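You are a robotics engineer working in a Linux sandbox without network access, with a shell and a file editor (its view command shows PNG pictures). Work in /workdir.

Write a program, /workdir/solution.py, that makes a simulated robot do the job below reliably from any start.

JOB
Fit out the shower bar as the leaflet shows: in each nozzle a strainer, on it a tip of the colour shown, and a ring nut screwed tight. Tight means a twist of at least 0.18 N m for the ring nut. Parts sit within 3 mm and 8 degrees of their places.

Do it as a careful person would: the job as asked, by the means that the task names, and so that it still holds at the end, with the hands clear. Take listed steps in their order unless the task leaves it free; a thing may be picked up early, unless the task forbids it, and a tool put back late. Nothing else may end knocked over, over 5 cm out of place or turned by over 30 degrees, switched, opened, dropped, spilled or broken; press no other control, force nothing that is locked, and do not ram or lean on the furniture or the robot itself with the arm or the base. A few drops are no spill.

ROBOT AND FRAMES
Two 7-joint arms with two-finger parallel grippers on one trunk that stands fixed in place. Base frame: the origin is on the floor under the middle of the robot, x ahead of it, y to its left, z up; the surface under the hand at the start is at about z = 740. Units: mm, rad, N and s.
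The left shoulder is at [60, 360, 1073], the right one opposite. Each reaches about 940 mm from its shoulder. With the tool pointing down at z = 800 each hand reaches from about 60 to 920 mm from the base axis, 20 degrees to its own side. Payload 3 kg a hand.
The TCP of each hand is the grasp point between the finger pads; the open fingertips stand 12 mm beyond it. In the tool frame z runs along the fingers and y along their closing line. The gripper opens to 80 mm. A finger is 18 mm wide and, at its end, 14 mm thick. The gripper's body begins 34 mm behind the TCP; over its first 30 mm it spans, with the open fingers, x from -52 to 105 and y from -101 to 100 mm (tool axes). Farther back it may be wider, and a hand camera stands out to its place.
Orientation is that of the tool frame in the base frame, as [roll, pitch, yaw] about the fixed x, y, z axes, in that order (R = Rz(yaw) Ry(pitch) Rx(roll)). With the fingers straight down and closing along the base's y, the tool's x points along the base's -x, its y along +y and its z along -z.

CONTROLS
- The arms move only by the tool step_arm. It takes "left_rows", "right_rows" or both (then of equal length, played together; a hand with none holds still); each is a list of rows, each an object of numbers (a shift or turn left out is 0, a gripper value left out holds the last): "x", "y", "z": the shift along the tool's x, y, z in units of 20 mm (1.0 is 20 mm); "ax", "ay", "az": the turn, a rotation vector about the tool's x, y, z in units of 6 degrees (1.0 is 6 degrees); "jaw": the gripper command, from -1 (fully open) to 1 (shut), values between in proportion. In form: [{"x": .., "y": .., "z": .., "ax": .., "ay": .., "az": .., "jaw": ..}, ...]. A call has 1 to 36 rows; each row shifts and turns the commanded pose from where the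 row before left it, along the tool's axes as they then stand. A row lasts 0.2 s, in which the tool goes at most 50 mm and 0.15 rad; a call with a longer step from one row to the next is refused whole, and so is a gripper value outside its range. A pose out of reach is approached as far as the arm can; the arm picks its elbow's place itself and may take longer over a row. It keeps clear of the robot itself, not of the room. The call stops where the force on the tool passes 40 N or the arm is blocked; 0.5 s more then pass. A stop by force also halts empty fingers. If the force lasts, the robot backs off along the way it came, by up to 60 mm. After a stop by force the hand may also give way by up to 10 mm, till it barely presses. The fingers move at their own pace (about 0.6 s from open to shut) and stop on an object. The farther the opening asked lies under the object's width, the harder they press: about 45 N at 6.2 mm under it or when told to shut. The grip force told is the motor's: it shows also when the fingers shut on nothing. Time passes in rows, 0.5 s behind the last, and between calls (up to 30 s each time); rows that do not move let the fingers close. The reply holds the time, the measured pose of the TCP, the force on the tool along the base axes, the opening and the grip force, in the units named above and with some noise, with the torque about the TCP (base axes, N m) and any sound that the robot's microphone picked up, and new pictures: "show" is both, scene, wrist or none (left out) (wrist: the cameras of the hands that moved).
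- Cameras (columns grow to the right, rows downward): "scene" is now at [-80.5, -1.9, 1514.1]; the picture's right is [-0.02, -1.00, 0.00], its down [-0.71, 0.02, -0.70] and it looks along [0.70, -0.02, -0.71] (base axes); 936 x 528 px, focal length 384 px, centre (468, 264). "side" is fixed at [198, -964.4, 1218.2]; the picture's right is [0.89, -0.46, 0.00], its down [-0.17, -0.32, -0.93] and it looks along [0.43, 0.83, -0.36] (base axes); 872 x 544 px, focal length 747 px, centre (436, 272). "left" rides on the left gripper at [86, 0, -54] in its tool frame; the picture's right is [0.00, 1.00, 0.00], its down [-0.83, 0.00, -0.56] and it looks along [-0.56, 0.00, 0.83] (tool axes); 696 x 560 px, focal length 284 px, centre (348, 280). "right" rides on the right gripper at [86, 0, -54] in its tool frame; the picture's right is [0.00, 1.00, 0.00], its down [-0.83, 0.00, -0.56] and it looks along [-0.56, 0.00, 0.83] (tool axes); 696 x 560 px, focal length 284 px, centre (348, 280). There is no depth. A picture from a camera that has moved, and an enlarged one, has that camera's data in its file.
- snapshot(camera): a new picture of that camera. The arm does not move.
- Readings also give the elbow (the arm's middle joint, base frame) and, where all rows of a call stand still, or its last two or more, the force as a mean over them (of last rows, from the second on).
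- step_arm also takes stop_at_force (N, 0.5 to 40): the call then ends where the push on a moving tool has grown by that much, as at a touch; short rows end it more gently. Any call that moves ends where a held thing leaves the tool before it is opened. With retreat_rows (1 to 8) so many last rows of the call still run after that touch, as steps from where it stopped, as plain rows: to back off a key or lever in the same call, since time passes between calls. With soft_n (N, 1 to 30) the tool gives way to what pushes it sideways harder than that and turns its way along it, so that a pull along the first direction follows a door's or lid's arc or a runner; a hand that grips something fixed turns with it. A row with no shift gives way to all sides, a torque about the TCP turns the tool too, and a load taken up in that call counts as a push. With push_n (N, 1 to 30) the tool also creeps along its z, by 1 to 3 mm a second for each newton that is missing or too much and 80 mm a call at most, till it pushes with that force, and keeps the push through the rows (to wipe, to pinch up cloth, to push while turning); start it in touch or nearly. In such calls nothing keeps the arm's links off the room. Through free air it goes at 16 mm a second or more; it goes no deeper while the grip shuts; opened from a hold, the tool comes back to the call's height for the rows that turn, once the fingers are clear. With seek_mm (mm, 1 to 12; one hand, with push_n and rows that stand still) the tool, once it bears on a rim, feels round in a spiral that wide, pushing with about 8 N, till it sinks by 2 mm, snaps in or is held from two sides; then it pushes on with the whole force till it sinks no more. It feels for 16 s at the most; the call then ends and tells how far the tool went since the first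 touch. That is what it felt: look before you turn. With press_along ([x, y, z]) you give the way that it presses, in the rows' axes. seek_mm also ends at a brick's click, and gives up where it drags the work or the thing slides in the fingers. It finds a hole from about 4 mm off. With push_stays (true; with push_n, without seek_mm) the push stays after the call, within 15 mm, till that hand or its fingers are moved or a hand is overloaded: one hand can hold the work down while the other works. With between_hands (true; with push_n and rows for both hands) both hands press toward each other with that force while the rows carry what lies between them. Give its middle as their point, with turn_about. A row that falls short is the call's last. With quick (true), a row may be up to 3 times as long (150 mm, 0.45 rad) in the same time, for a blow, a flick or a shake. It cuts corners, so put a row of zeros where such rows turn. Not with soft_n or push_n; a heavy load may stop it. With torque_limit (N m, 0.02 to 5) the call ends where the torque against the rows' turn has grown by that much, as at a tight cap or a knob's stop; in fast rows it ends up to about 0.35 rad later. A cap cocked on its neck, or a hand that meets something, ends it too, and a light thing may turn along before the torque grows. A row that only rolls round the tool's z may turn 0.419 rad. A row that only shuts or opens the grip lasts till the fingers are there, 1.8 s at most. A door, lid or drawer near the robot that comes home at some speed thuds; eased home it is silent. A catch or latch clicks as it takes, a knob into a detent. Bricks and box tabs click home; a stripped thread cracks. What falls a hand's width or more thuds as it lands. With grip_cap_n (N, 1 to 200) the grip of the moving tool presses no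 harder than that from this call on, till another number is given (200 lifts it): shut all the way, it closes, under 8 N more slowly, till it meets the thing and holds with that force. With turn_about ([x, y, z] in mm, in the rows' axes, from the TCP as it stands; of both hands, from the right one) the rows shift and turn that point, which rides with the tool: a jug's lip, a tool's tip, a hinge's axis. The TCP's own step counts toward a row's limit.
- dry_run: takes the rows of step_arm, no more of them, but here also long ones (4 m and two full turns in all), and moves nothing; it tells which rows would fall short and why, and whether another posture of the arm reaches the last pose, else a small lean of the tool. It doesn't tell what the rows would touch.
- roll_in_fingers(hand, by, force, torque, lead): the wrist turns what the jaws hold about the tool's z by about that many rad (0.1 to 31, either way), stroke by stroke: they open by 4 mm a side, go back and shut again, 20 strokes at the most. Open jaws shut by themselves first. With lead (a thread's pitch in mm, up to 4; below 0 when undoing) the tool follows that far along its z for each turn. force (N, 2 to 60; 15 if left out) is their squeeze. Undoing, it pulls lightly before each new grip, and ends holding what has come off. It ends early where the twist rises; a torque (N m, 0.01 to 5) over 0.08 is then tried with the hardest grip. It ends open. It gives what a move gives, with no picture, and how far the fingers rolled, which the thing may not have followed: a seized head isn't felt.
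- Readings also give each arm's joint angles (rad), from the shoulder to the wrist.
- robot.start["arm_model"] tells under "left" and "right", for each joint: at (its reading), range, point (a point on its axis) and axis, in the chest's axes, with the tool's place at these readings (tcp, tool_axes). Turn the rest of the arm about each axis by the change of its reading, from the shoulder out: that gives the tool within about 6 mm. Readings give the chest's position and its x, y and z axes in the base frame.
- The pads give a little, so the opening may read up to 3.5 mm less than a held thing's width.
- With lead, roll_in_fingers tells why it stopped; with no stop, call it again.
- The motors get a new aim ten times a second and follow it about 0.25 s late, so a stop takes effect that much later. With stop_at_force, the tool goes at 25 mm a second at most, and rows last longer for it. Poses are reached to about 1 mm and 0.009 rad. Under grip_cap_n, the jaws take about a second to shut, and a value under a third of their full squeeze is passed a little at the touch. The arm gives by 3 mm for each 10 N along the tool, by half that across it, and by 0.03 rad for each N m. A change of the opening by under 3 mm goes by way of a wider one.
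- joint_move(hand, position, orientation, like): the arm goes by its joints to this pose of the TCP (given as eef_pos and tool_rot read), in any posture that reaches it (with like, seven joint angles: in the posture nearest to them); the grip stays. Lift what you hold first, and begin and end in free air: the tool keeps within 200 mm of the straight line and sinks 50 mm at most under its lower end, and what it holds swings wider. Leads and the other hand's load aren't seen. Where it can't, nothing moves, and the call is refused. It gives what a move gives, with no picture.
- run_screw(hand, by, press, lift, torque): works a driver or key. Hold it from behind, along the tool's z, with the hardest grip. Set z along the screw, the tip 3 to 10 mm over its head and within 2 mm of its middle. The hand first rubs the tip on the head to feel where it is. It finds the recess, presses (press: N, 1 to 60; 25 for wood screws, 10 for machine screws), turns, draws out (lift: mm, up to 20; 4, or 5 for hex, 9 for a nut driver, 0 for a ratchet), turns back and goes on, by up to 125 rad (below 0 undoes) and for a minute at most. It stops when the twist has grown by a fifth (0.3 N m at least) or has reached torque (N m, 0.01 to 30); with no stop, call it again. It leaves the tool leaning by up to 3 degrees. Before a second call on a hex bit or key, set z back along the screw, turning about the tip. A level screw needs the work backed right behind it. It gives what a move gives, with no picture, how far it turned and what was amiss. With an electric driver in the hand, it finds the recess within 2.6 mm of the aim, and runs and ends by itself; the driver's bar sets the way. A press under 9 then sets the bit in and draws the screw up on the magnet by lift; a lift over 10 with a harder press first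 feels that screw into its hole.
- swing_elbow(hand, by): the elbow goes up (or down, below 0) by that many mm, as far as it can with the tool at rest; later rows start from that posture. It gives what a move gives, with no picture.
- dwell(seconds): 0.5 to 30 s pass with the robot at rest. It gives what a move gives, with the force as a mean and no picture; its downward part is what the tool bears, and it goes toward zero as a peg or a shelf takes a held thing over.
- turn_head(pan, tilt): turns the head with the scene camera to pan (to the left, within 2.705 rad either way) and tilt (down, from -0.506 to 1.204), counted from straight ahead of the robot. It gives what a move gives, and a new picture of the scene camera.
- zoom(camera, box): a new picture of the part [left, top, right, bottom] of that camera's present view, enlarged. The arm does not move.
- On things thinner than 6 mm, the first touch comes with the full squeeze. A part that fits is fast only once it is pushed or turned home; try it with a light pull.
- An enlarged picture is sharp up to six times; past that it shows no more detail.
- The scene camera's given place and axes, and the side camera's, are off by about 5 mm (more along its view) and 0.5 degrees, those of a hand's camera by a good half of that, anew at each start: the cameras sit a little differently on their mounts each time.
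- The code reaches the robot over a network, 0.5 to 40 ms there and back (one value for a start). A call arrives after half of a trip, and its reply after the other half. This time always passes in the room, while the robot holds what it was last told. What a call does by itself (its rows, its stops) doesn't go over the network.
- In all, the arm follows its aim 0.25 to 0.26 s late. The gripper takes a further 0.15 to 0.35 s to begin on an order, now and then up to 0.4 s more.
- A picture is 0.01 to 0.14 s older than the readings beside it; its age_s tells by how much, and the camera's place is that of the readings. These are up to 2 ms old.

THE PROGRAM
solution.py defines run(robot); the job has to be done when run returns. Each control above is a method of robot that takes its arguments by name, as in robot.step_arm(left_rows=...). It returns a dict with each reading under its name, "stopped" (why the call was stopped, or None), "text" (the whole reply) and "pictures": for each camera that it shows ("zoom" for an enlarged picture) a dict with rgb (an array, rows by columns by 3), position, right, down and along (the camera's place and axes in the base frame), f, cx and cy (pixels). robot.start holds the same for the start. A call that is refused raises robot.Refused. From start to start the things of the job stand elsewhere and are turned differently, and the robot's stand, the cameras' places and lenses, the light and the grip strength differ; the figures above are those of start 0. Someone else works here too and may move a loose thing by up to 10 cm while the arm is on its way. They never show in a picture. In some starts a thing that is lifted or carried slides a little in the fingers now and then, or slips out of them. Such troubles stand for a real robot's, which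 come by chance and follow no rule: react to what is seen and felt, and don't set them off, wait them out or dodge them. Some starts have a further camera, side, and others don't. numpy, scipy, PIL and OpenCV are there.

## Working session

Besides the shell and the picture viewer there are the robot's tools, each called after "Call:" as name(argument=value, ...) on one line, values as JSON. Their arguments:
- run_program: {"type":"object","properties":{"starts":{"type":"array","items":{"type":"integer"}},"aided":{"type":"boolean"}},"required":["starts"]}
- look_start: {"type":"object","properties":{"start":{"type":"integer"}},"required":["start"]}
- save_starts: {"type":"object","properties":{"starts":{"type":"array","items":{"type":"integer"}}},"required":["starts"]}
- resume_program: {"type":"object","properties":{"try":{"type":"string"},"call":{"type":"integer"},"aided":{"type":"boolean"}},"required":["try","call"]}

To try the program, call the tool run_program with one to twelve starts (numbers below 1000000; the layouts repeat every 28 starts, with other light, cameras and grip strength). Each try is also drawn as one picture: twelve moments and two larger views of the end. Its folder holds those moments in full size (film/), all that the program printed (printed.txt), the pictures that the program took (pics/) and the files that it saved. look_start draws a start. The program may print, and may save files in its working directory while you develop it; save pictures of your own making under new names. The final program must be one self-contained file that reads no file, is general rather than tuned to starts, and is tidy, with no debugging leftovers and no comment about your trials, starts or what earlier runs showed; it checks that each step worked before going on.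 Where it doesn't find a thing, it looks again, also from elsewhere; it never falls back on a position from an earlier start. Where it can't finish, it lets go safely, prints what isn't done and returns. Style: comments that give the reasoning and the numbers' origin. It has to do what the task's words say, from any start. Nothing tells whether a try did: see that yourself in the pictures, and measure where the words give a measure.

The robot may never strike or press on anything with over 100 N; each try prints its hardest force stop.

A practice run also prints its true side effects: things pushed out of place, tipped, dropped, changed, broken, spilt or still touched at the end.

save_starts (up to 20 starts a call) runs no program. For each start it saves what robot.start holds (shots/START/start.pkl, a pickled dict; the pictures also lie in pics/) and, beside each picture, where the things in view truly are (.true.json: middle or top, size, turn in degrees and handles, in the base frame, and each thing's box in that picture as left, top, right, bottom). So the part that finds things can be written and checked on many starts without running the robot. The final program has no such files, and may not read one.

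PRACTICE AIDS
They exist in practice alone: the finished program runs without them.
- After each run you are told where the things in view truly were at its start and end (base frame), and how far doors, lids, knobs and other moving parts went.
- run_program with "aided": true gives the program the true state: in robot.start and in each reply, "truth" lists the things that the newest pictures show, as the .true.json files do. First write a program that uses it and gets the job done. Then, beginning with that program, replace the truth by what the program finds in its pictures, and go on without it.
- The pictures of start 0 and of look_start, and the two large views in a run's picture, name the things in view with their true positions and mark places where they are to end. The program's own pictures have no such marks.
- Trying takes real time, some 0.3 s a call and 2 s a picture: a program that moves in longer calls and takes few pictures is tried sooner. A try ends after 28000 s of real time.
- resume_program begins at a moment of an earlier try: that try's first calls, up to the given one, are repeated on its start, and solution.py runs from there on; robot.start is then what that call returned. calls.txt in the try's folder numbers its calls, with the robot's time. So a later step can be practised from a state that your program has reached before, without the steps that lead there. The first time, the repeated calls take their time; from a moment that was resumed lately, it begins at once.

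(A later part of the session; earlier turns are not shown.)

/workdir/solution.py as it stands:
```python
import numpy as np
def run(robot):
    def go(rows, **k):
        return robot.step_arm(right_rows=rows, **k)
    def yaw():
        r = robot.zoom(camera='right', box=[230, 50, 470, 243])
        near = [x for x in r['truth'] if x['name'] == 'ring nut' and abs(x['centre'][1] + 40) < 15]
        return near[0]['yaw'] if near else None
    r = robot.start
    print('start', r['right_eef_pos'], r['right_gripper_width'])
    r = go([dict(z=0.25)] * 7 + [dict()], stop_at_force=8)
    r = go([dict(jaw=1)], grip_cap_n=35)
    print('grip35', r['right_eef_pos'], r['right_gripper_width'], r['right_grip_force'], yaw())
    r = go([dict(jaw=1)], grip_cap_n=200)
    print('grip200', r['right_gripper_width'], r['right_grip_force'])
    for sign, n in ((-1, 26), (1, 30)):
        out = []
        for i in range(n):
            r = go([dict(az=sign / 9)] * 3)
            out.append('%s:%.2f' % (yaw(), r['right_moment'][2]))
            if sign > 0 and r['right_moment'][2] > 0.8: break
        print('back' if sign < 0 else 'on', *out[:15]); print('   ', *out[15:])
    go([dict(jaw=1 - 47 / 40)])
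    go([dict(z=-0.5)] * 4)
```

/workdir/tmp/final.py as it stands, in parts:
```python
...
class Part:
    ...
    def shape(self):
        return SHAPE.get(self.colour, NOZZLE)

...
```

Call:
resume_program(try="050_start316", call=1374, aided=true)

```text
start 316: the program ran to its end; ended at 1899 s after 118 calls; force stops 0; side effects: none; picture: runs/051_start316/film.png
truly, at the start (base frame, mm): nozzle strainer middle [541.0, 193.0, 758.0], turned -113.0 degrees; nozzle tip middle [572.0, -48.0, 751.0], turned 69.0 degrees; nozzle strainer middle [677.0, 8.0, 758.0], turned -120.0 degrees; nozzle tip middle [614.0, -113.0, 751.0], turned -149.0 degrees; nozzle strainer middle [803.0, 258.0, 758.0], turned 166.0 degrees; nozzle tip middle [528.0, 124.0, 751.0], turned -64.0 degrees; nozzle strainer middle [726.0, 55.0, 758.0], turned -37.0 degrees; nozzle tip middle [817.0, -331.0, 751.0], turned -133.0 degrees; nozzle strainer middle [711.0, 382.0, 758.0], turned 72.0 degrees; nozzle tip middle [598.0, 271.0, 751.0], turned 176.0 degrees; ring nut middle [753.0, -349.0, 753.0], turned -35.0 degrees; ring nut middle [472.0, -169.0, 753.0], turned 72.0 degrees; ring nut middle [765.0, -249.0, 753.0], turned -126.0 degrees; ring nut middle [690.0, -104.0, 753.0], turned 70.0 degrees; ring nut middle [815.0, -52.0, 753.0], turned 146.0 degrees; strainer holder middle [660.0, 265.0, 747.0], turned -90.0 degrees
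truly, at the end (base frame, mm): nozzle strainer middle [770.0, 30.0, 804.0], turned -130.0 degrees; nozzle tip middle [770.0, -109.0, 828.0], turned 50.0 degrees; nozzle strainer middle [770.0, -109.0, 804.0], turned -137.0 degrees; nozzle tip middle [770.0, 101.0, 828.0], turned -131.0 degrees; nozzle strainer middle [770.0, 100.0, 804.0], turned 100.0 degrees; nozzle tip middle [770.0, 30.0, 828.0], turned -69.0 degrees; nozzle strainer middle [770.0, -39.0, 804.0], turned -15.0 degrees; nozzle tip middle [770.0, -39.0, 828.0], turned -74.0 degrees; nozzle strainer middle [770.0, 170.0, 804.0], turned 53.0 degrees; nozzle tip middle [770.0, 170.0, 828.0], turned 171.0 degrees; ring nut middle [770.0, -110.0, 812.0], turned -39.0 degrees; ring nut middle [770.0, 30.0, 812.0], turned 67.0 degrees; ring nut middle [770.0, -40.0, 812.0], turned -154.0 degrees; ring nut middle [770.0, 100.0, 812.0], turned 46.0 degrees; ring nut middle [770.0, 170.0, 812.0], turned 156.0 degrees; leaflet middle [986.0, -32.0, 873.0], turned -88.0 degrees
start [770.0, -39.9, 856.1] 46.9
grip35 [770.0, -39.7, 820.0] 35.5 19.9 -156.0
grip200 35.5 20.0
back -155.0:-0.15 -155.0:-0.22 -155.0:-0.21 -155.0:-0.20 -154.0:-0.22 -154.0:-0.16 -154.0:-0.14 -154.0:-0.14 -154.0:-0.12 -154.0:-0.03 -154.0:-0.08 -154.0:-0.01 -154.0:-0.14 -153.0:-0.28 -153.0:-0.35
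    -152.0:-0.13 -152.0:-0.23 -152.0:-0.35 -151.0:-0.19 -151.0:-0.17 -151.0:-0.20 -150.0:-0.17 -150.0:-0.17 -150.0:-0.10 -150.0:0.03 -150.0:0.13
on -150.0:0.07 -150.0:0.05 -150.0:0.08 -150.0:-0.02 -150.0:-0.09 -150.0:0.09 -150.0:0.17 -150.0:0.21 -150.0:0.40 -151.0:0.35 -151.0:0.40 -151.0:0.30 -151.0:0.39 -151.0:0.38 -152.0:0.44
    -152.0:0.41 -152.0:0.53 -153.0:0.39 -153.0:0.42 -153.0:0.43 -153.0:-0.04 -153.0:-0.04 -153.0:-0.03 -153.0:0.12 -153.0:0.23 -153.0:0.33 -153.0:0.43 -153.0:0.36 -153.0:0.37 -154.0:0.37
```

```bash
cd /workdir && cp tmp/final_v1.py solution.py; cat tmp/r316.out; cat runs/051_start316/printed.txt
```

```text
 817 1134s 876_zoom camz 942 z798.7 s0.09: 10.0^[+1134] 24.5^[+13] 22.0^[+8] 
 871 1232s 932_zoom camz 874 z798.7 s0.17: 9.0[+78] 20.5 2.5[+16] 0.0 4.2^[+16] 
 931 1312s 993_zoom camz 874 z798.7 s0.18: 0.8[+44] 1.0 4.0[+16] 2.0 24.8 29.2 0.8^[+11] 
 981 1372s 1044_zoom camz 874 z798.7 s0.18: 27.2[+28] 20.2 28.8 13.8[+16] 23.0 10.8 28.8 29.8[+15] 1.0 25.5[+3] 0.0^[+8] 
 1051 1455s 1115_zoom camz 874 z798.7 s0.17: 0.2[+31] 23.8[+2] 27.2 25.5 12.0[+13] 2.2 25.5 11.2 9.0[+3] 28.5[+12] 27.8 21.8 28.5[+2] 4.5^[+8] 
 1120 1532s 1185_zoom camz 874 z798.7 s0.17: 22.0[+26] 11.5 16.5 26.2[+5] 27.2[+12] 26.5 10.2 11.0 28.5[+14] 23.2 13.0 26.8 2.8^[+10] 
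 1189 1611s 1255_zoom camz 874 z798.7 s0.18: 22.5[+27] 3.0 24.5 20.8[+14] 6.2 7.8 27.2[+17] 2.0 25.5 22.8 3.2^[+10] 
 1256 1690s 1323_zoom camz 874 z798.7 s0.18: 22.5[+28] 16.0 25.5 24.2[+14] 10.5 25.8 23.0 26.5[+15] 23.2 2.5^[+11] 
 1327 1772s 1395_zoom camz 873 z798.7 s0.16: 8.8[+33] 29.5[+3] 25.0[+16] 25.2 26.0[+15] 26.2 24.5 12.5 27.0 2.5^[+8] start [770.0, -39.9, 856.1] 46.9
grip35 [770.0, -39.7, 820.0] 35.5 19.9 -156.0
grip200 35.5 20.0
back -155.0:-0.15 -155.0:-0.22 -155.0:-0.21 -155.0:-0.20 -154.0:-0.22 -154.0:-0.16 -154.0:-0.14 -154.0:-0.14 -154.0:-0.12 -154.0:-0.03 -154.0:-0.08 -154.0:-0.01 -154.0:-0.14 -153.0:-0.28 -153.0:-0.35
    -152.0:-0.13 -152.0:-0.23 -152.0:-0.35 -151.0:-0.19 -151.0:-0.17 -151.0:-0.20 -150.0:-0.17 -150.0:-0.17 -150.0:-0.10 -150.0:0.03 -150.0:0.13
on -150.0:0.07 -150.0:0.05 -150.0:0.08 -150.0:-0.02 -150.0:-0.09 -150.0:0.09 -150.0:0.17 -150.0:0.21 -150.0:0.40 -151.0:0.35 -151.0:0.40 -151.0:0.30 -151.0:0.39 -151.0:0.38 -152.0:0.44
    -152.0:0.41 -152.0:0.53 -153.0:0.39 -153.0:0.42 -153.0:0.43 -153.0:-0.04 -153.0:-0.04 -153.0:-0.03 -153.0:0.12 -153.0:0.23 -153.0:0.33 -153.0:0.43 -153.0:0.36 -153.0:0.37 -154.0:0.37
```

```bash
cd /workdir && cmp solution.py runs/050_start316/solution.py && echo "solution.py is the tested file"; ls runs/050_start308/film; python3 - <<'EOF'
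import cv2,glob,numpy as np
ims=[]
for s in (308,309,311,313,314,316,318,320,323,325,326,328):
    fs=sorted(glob.glob('runs/050_start%d/film/*'%s)); im=cv2.imread(fs[-1])
    h,w=im.shape[:2]; c=im[int(.12*h):int(.55*h),int(.33*w):int(.70*w)]
    c=cv2.resize(c,(600,392),interpolation=cv2.INTER_CUBIC); cv2.putText(c,'%d %s'%(s,fs[-1].split('/')[-1]),(5,25),0,.7,(255,255,255),2); ims.append(c)
cv2.imwrite('tmp/ends.png',np.vstack([np.hstack(ims[i:i+3]) for i in range(0,12,3)]))
EOF
```

```text
solution.py is the tested file
00_0s.png
01_36s.png
02_88s.png
03_129s.png
04_185s.png
05_286s.png
06_395s.png
07_605s.png
08_708s.png
09_843s.png
10_1038s.png
11_1195s.png
```

View /workdir/tmp/ends.png

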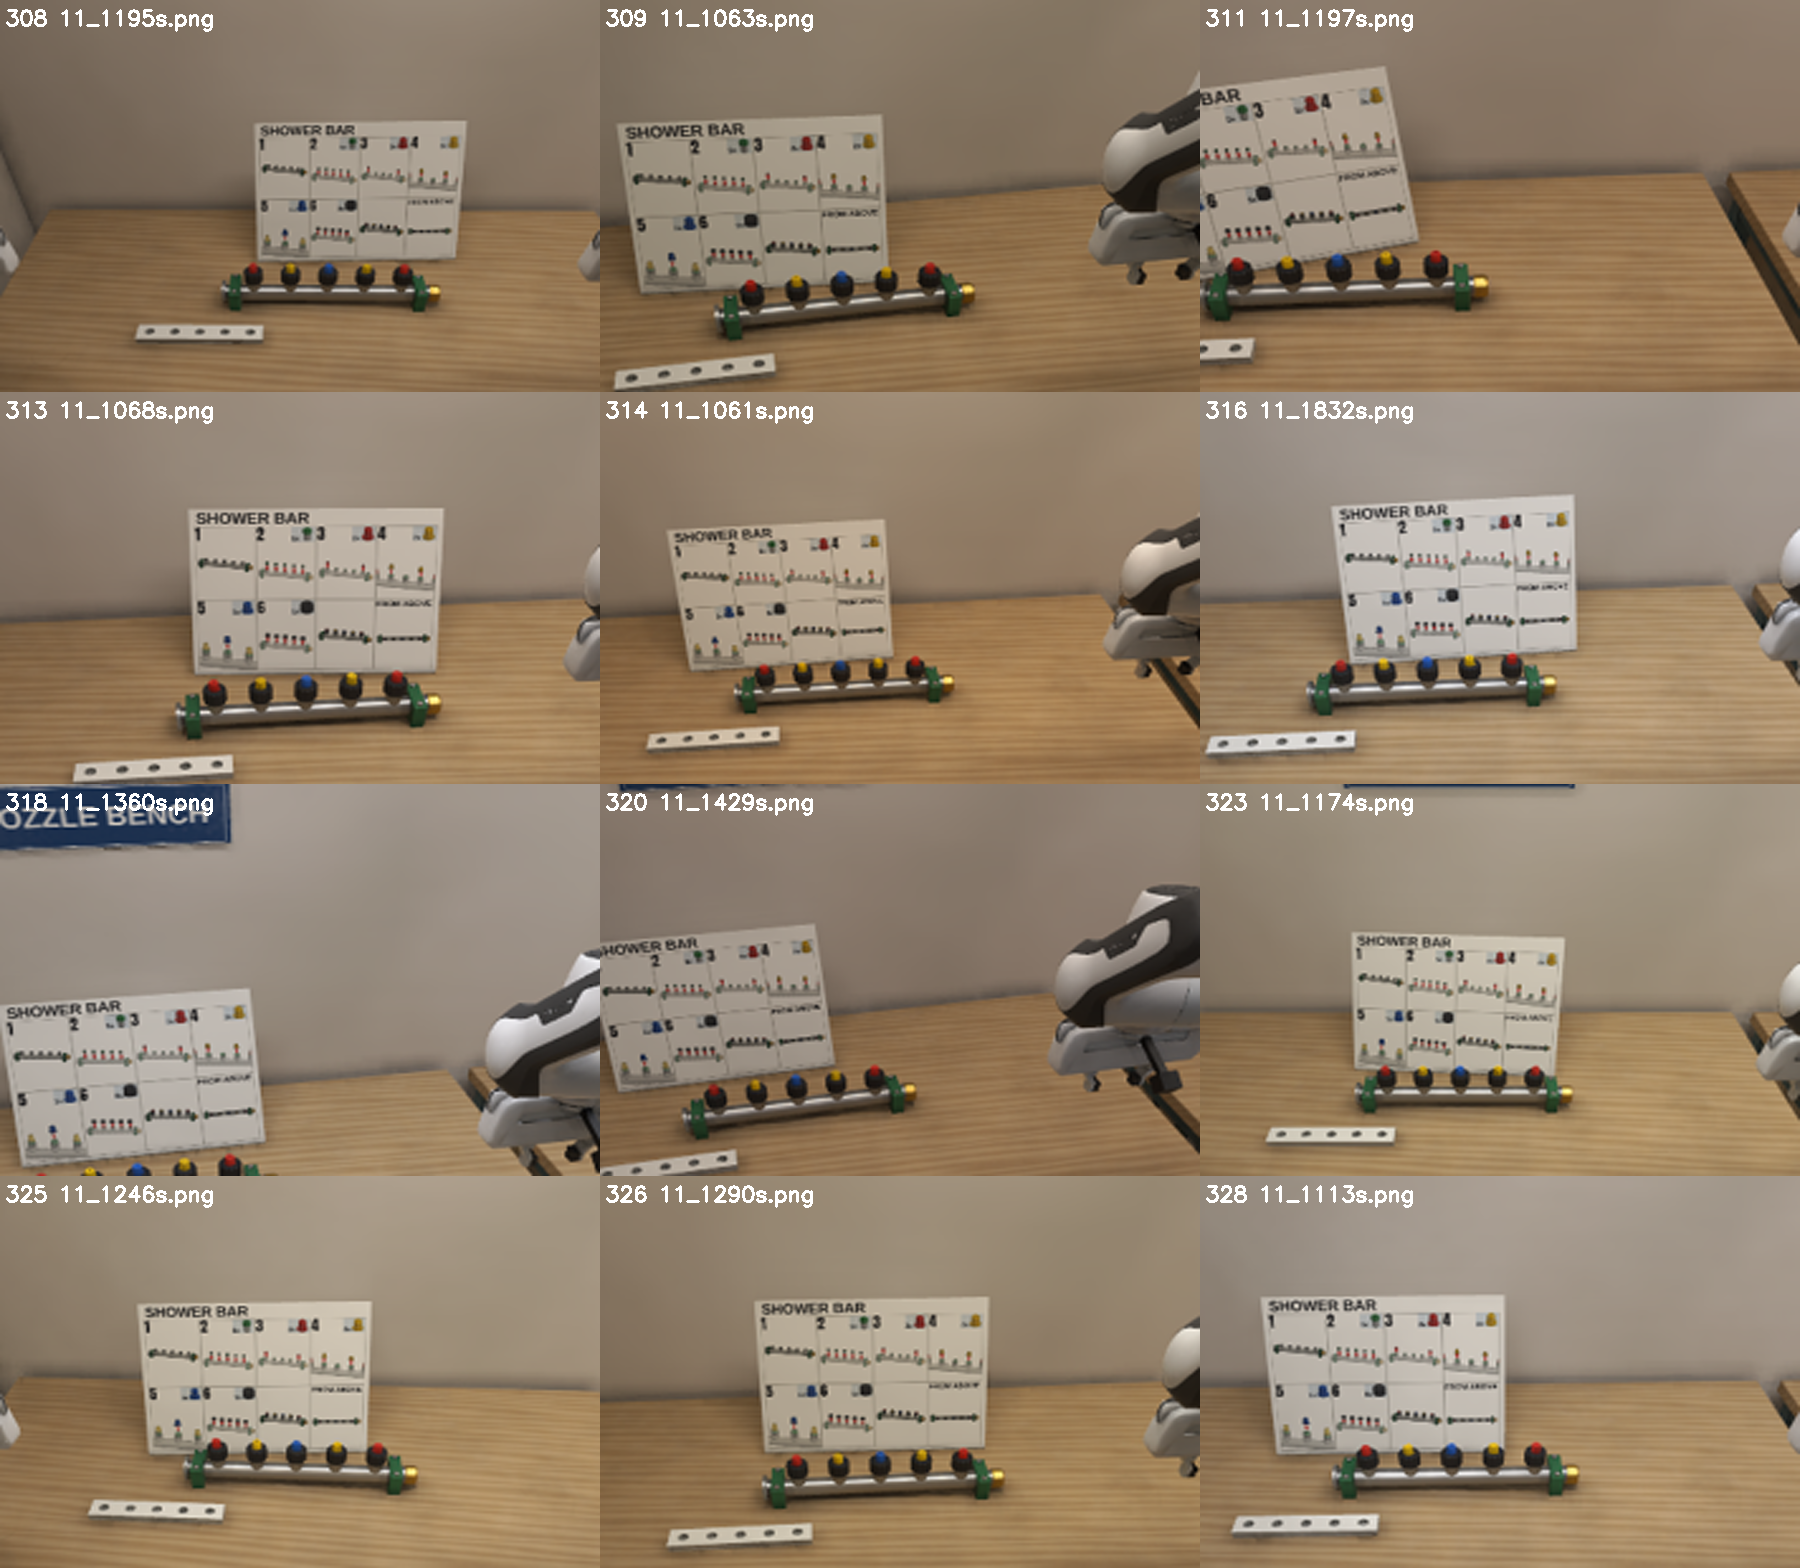

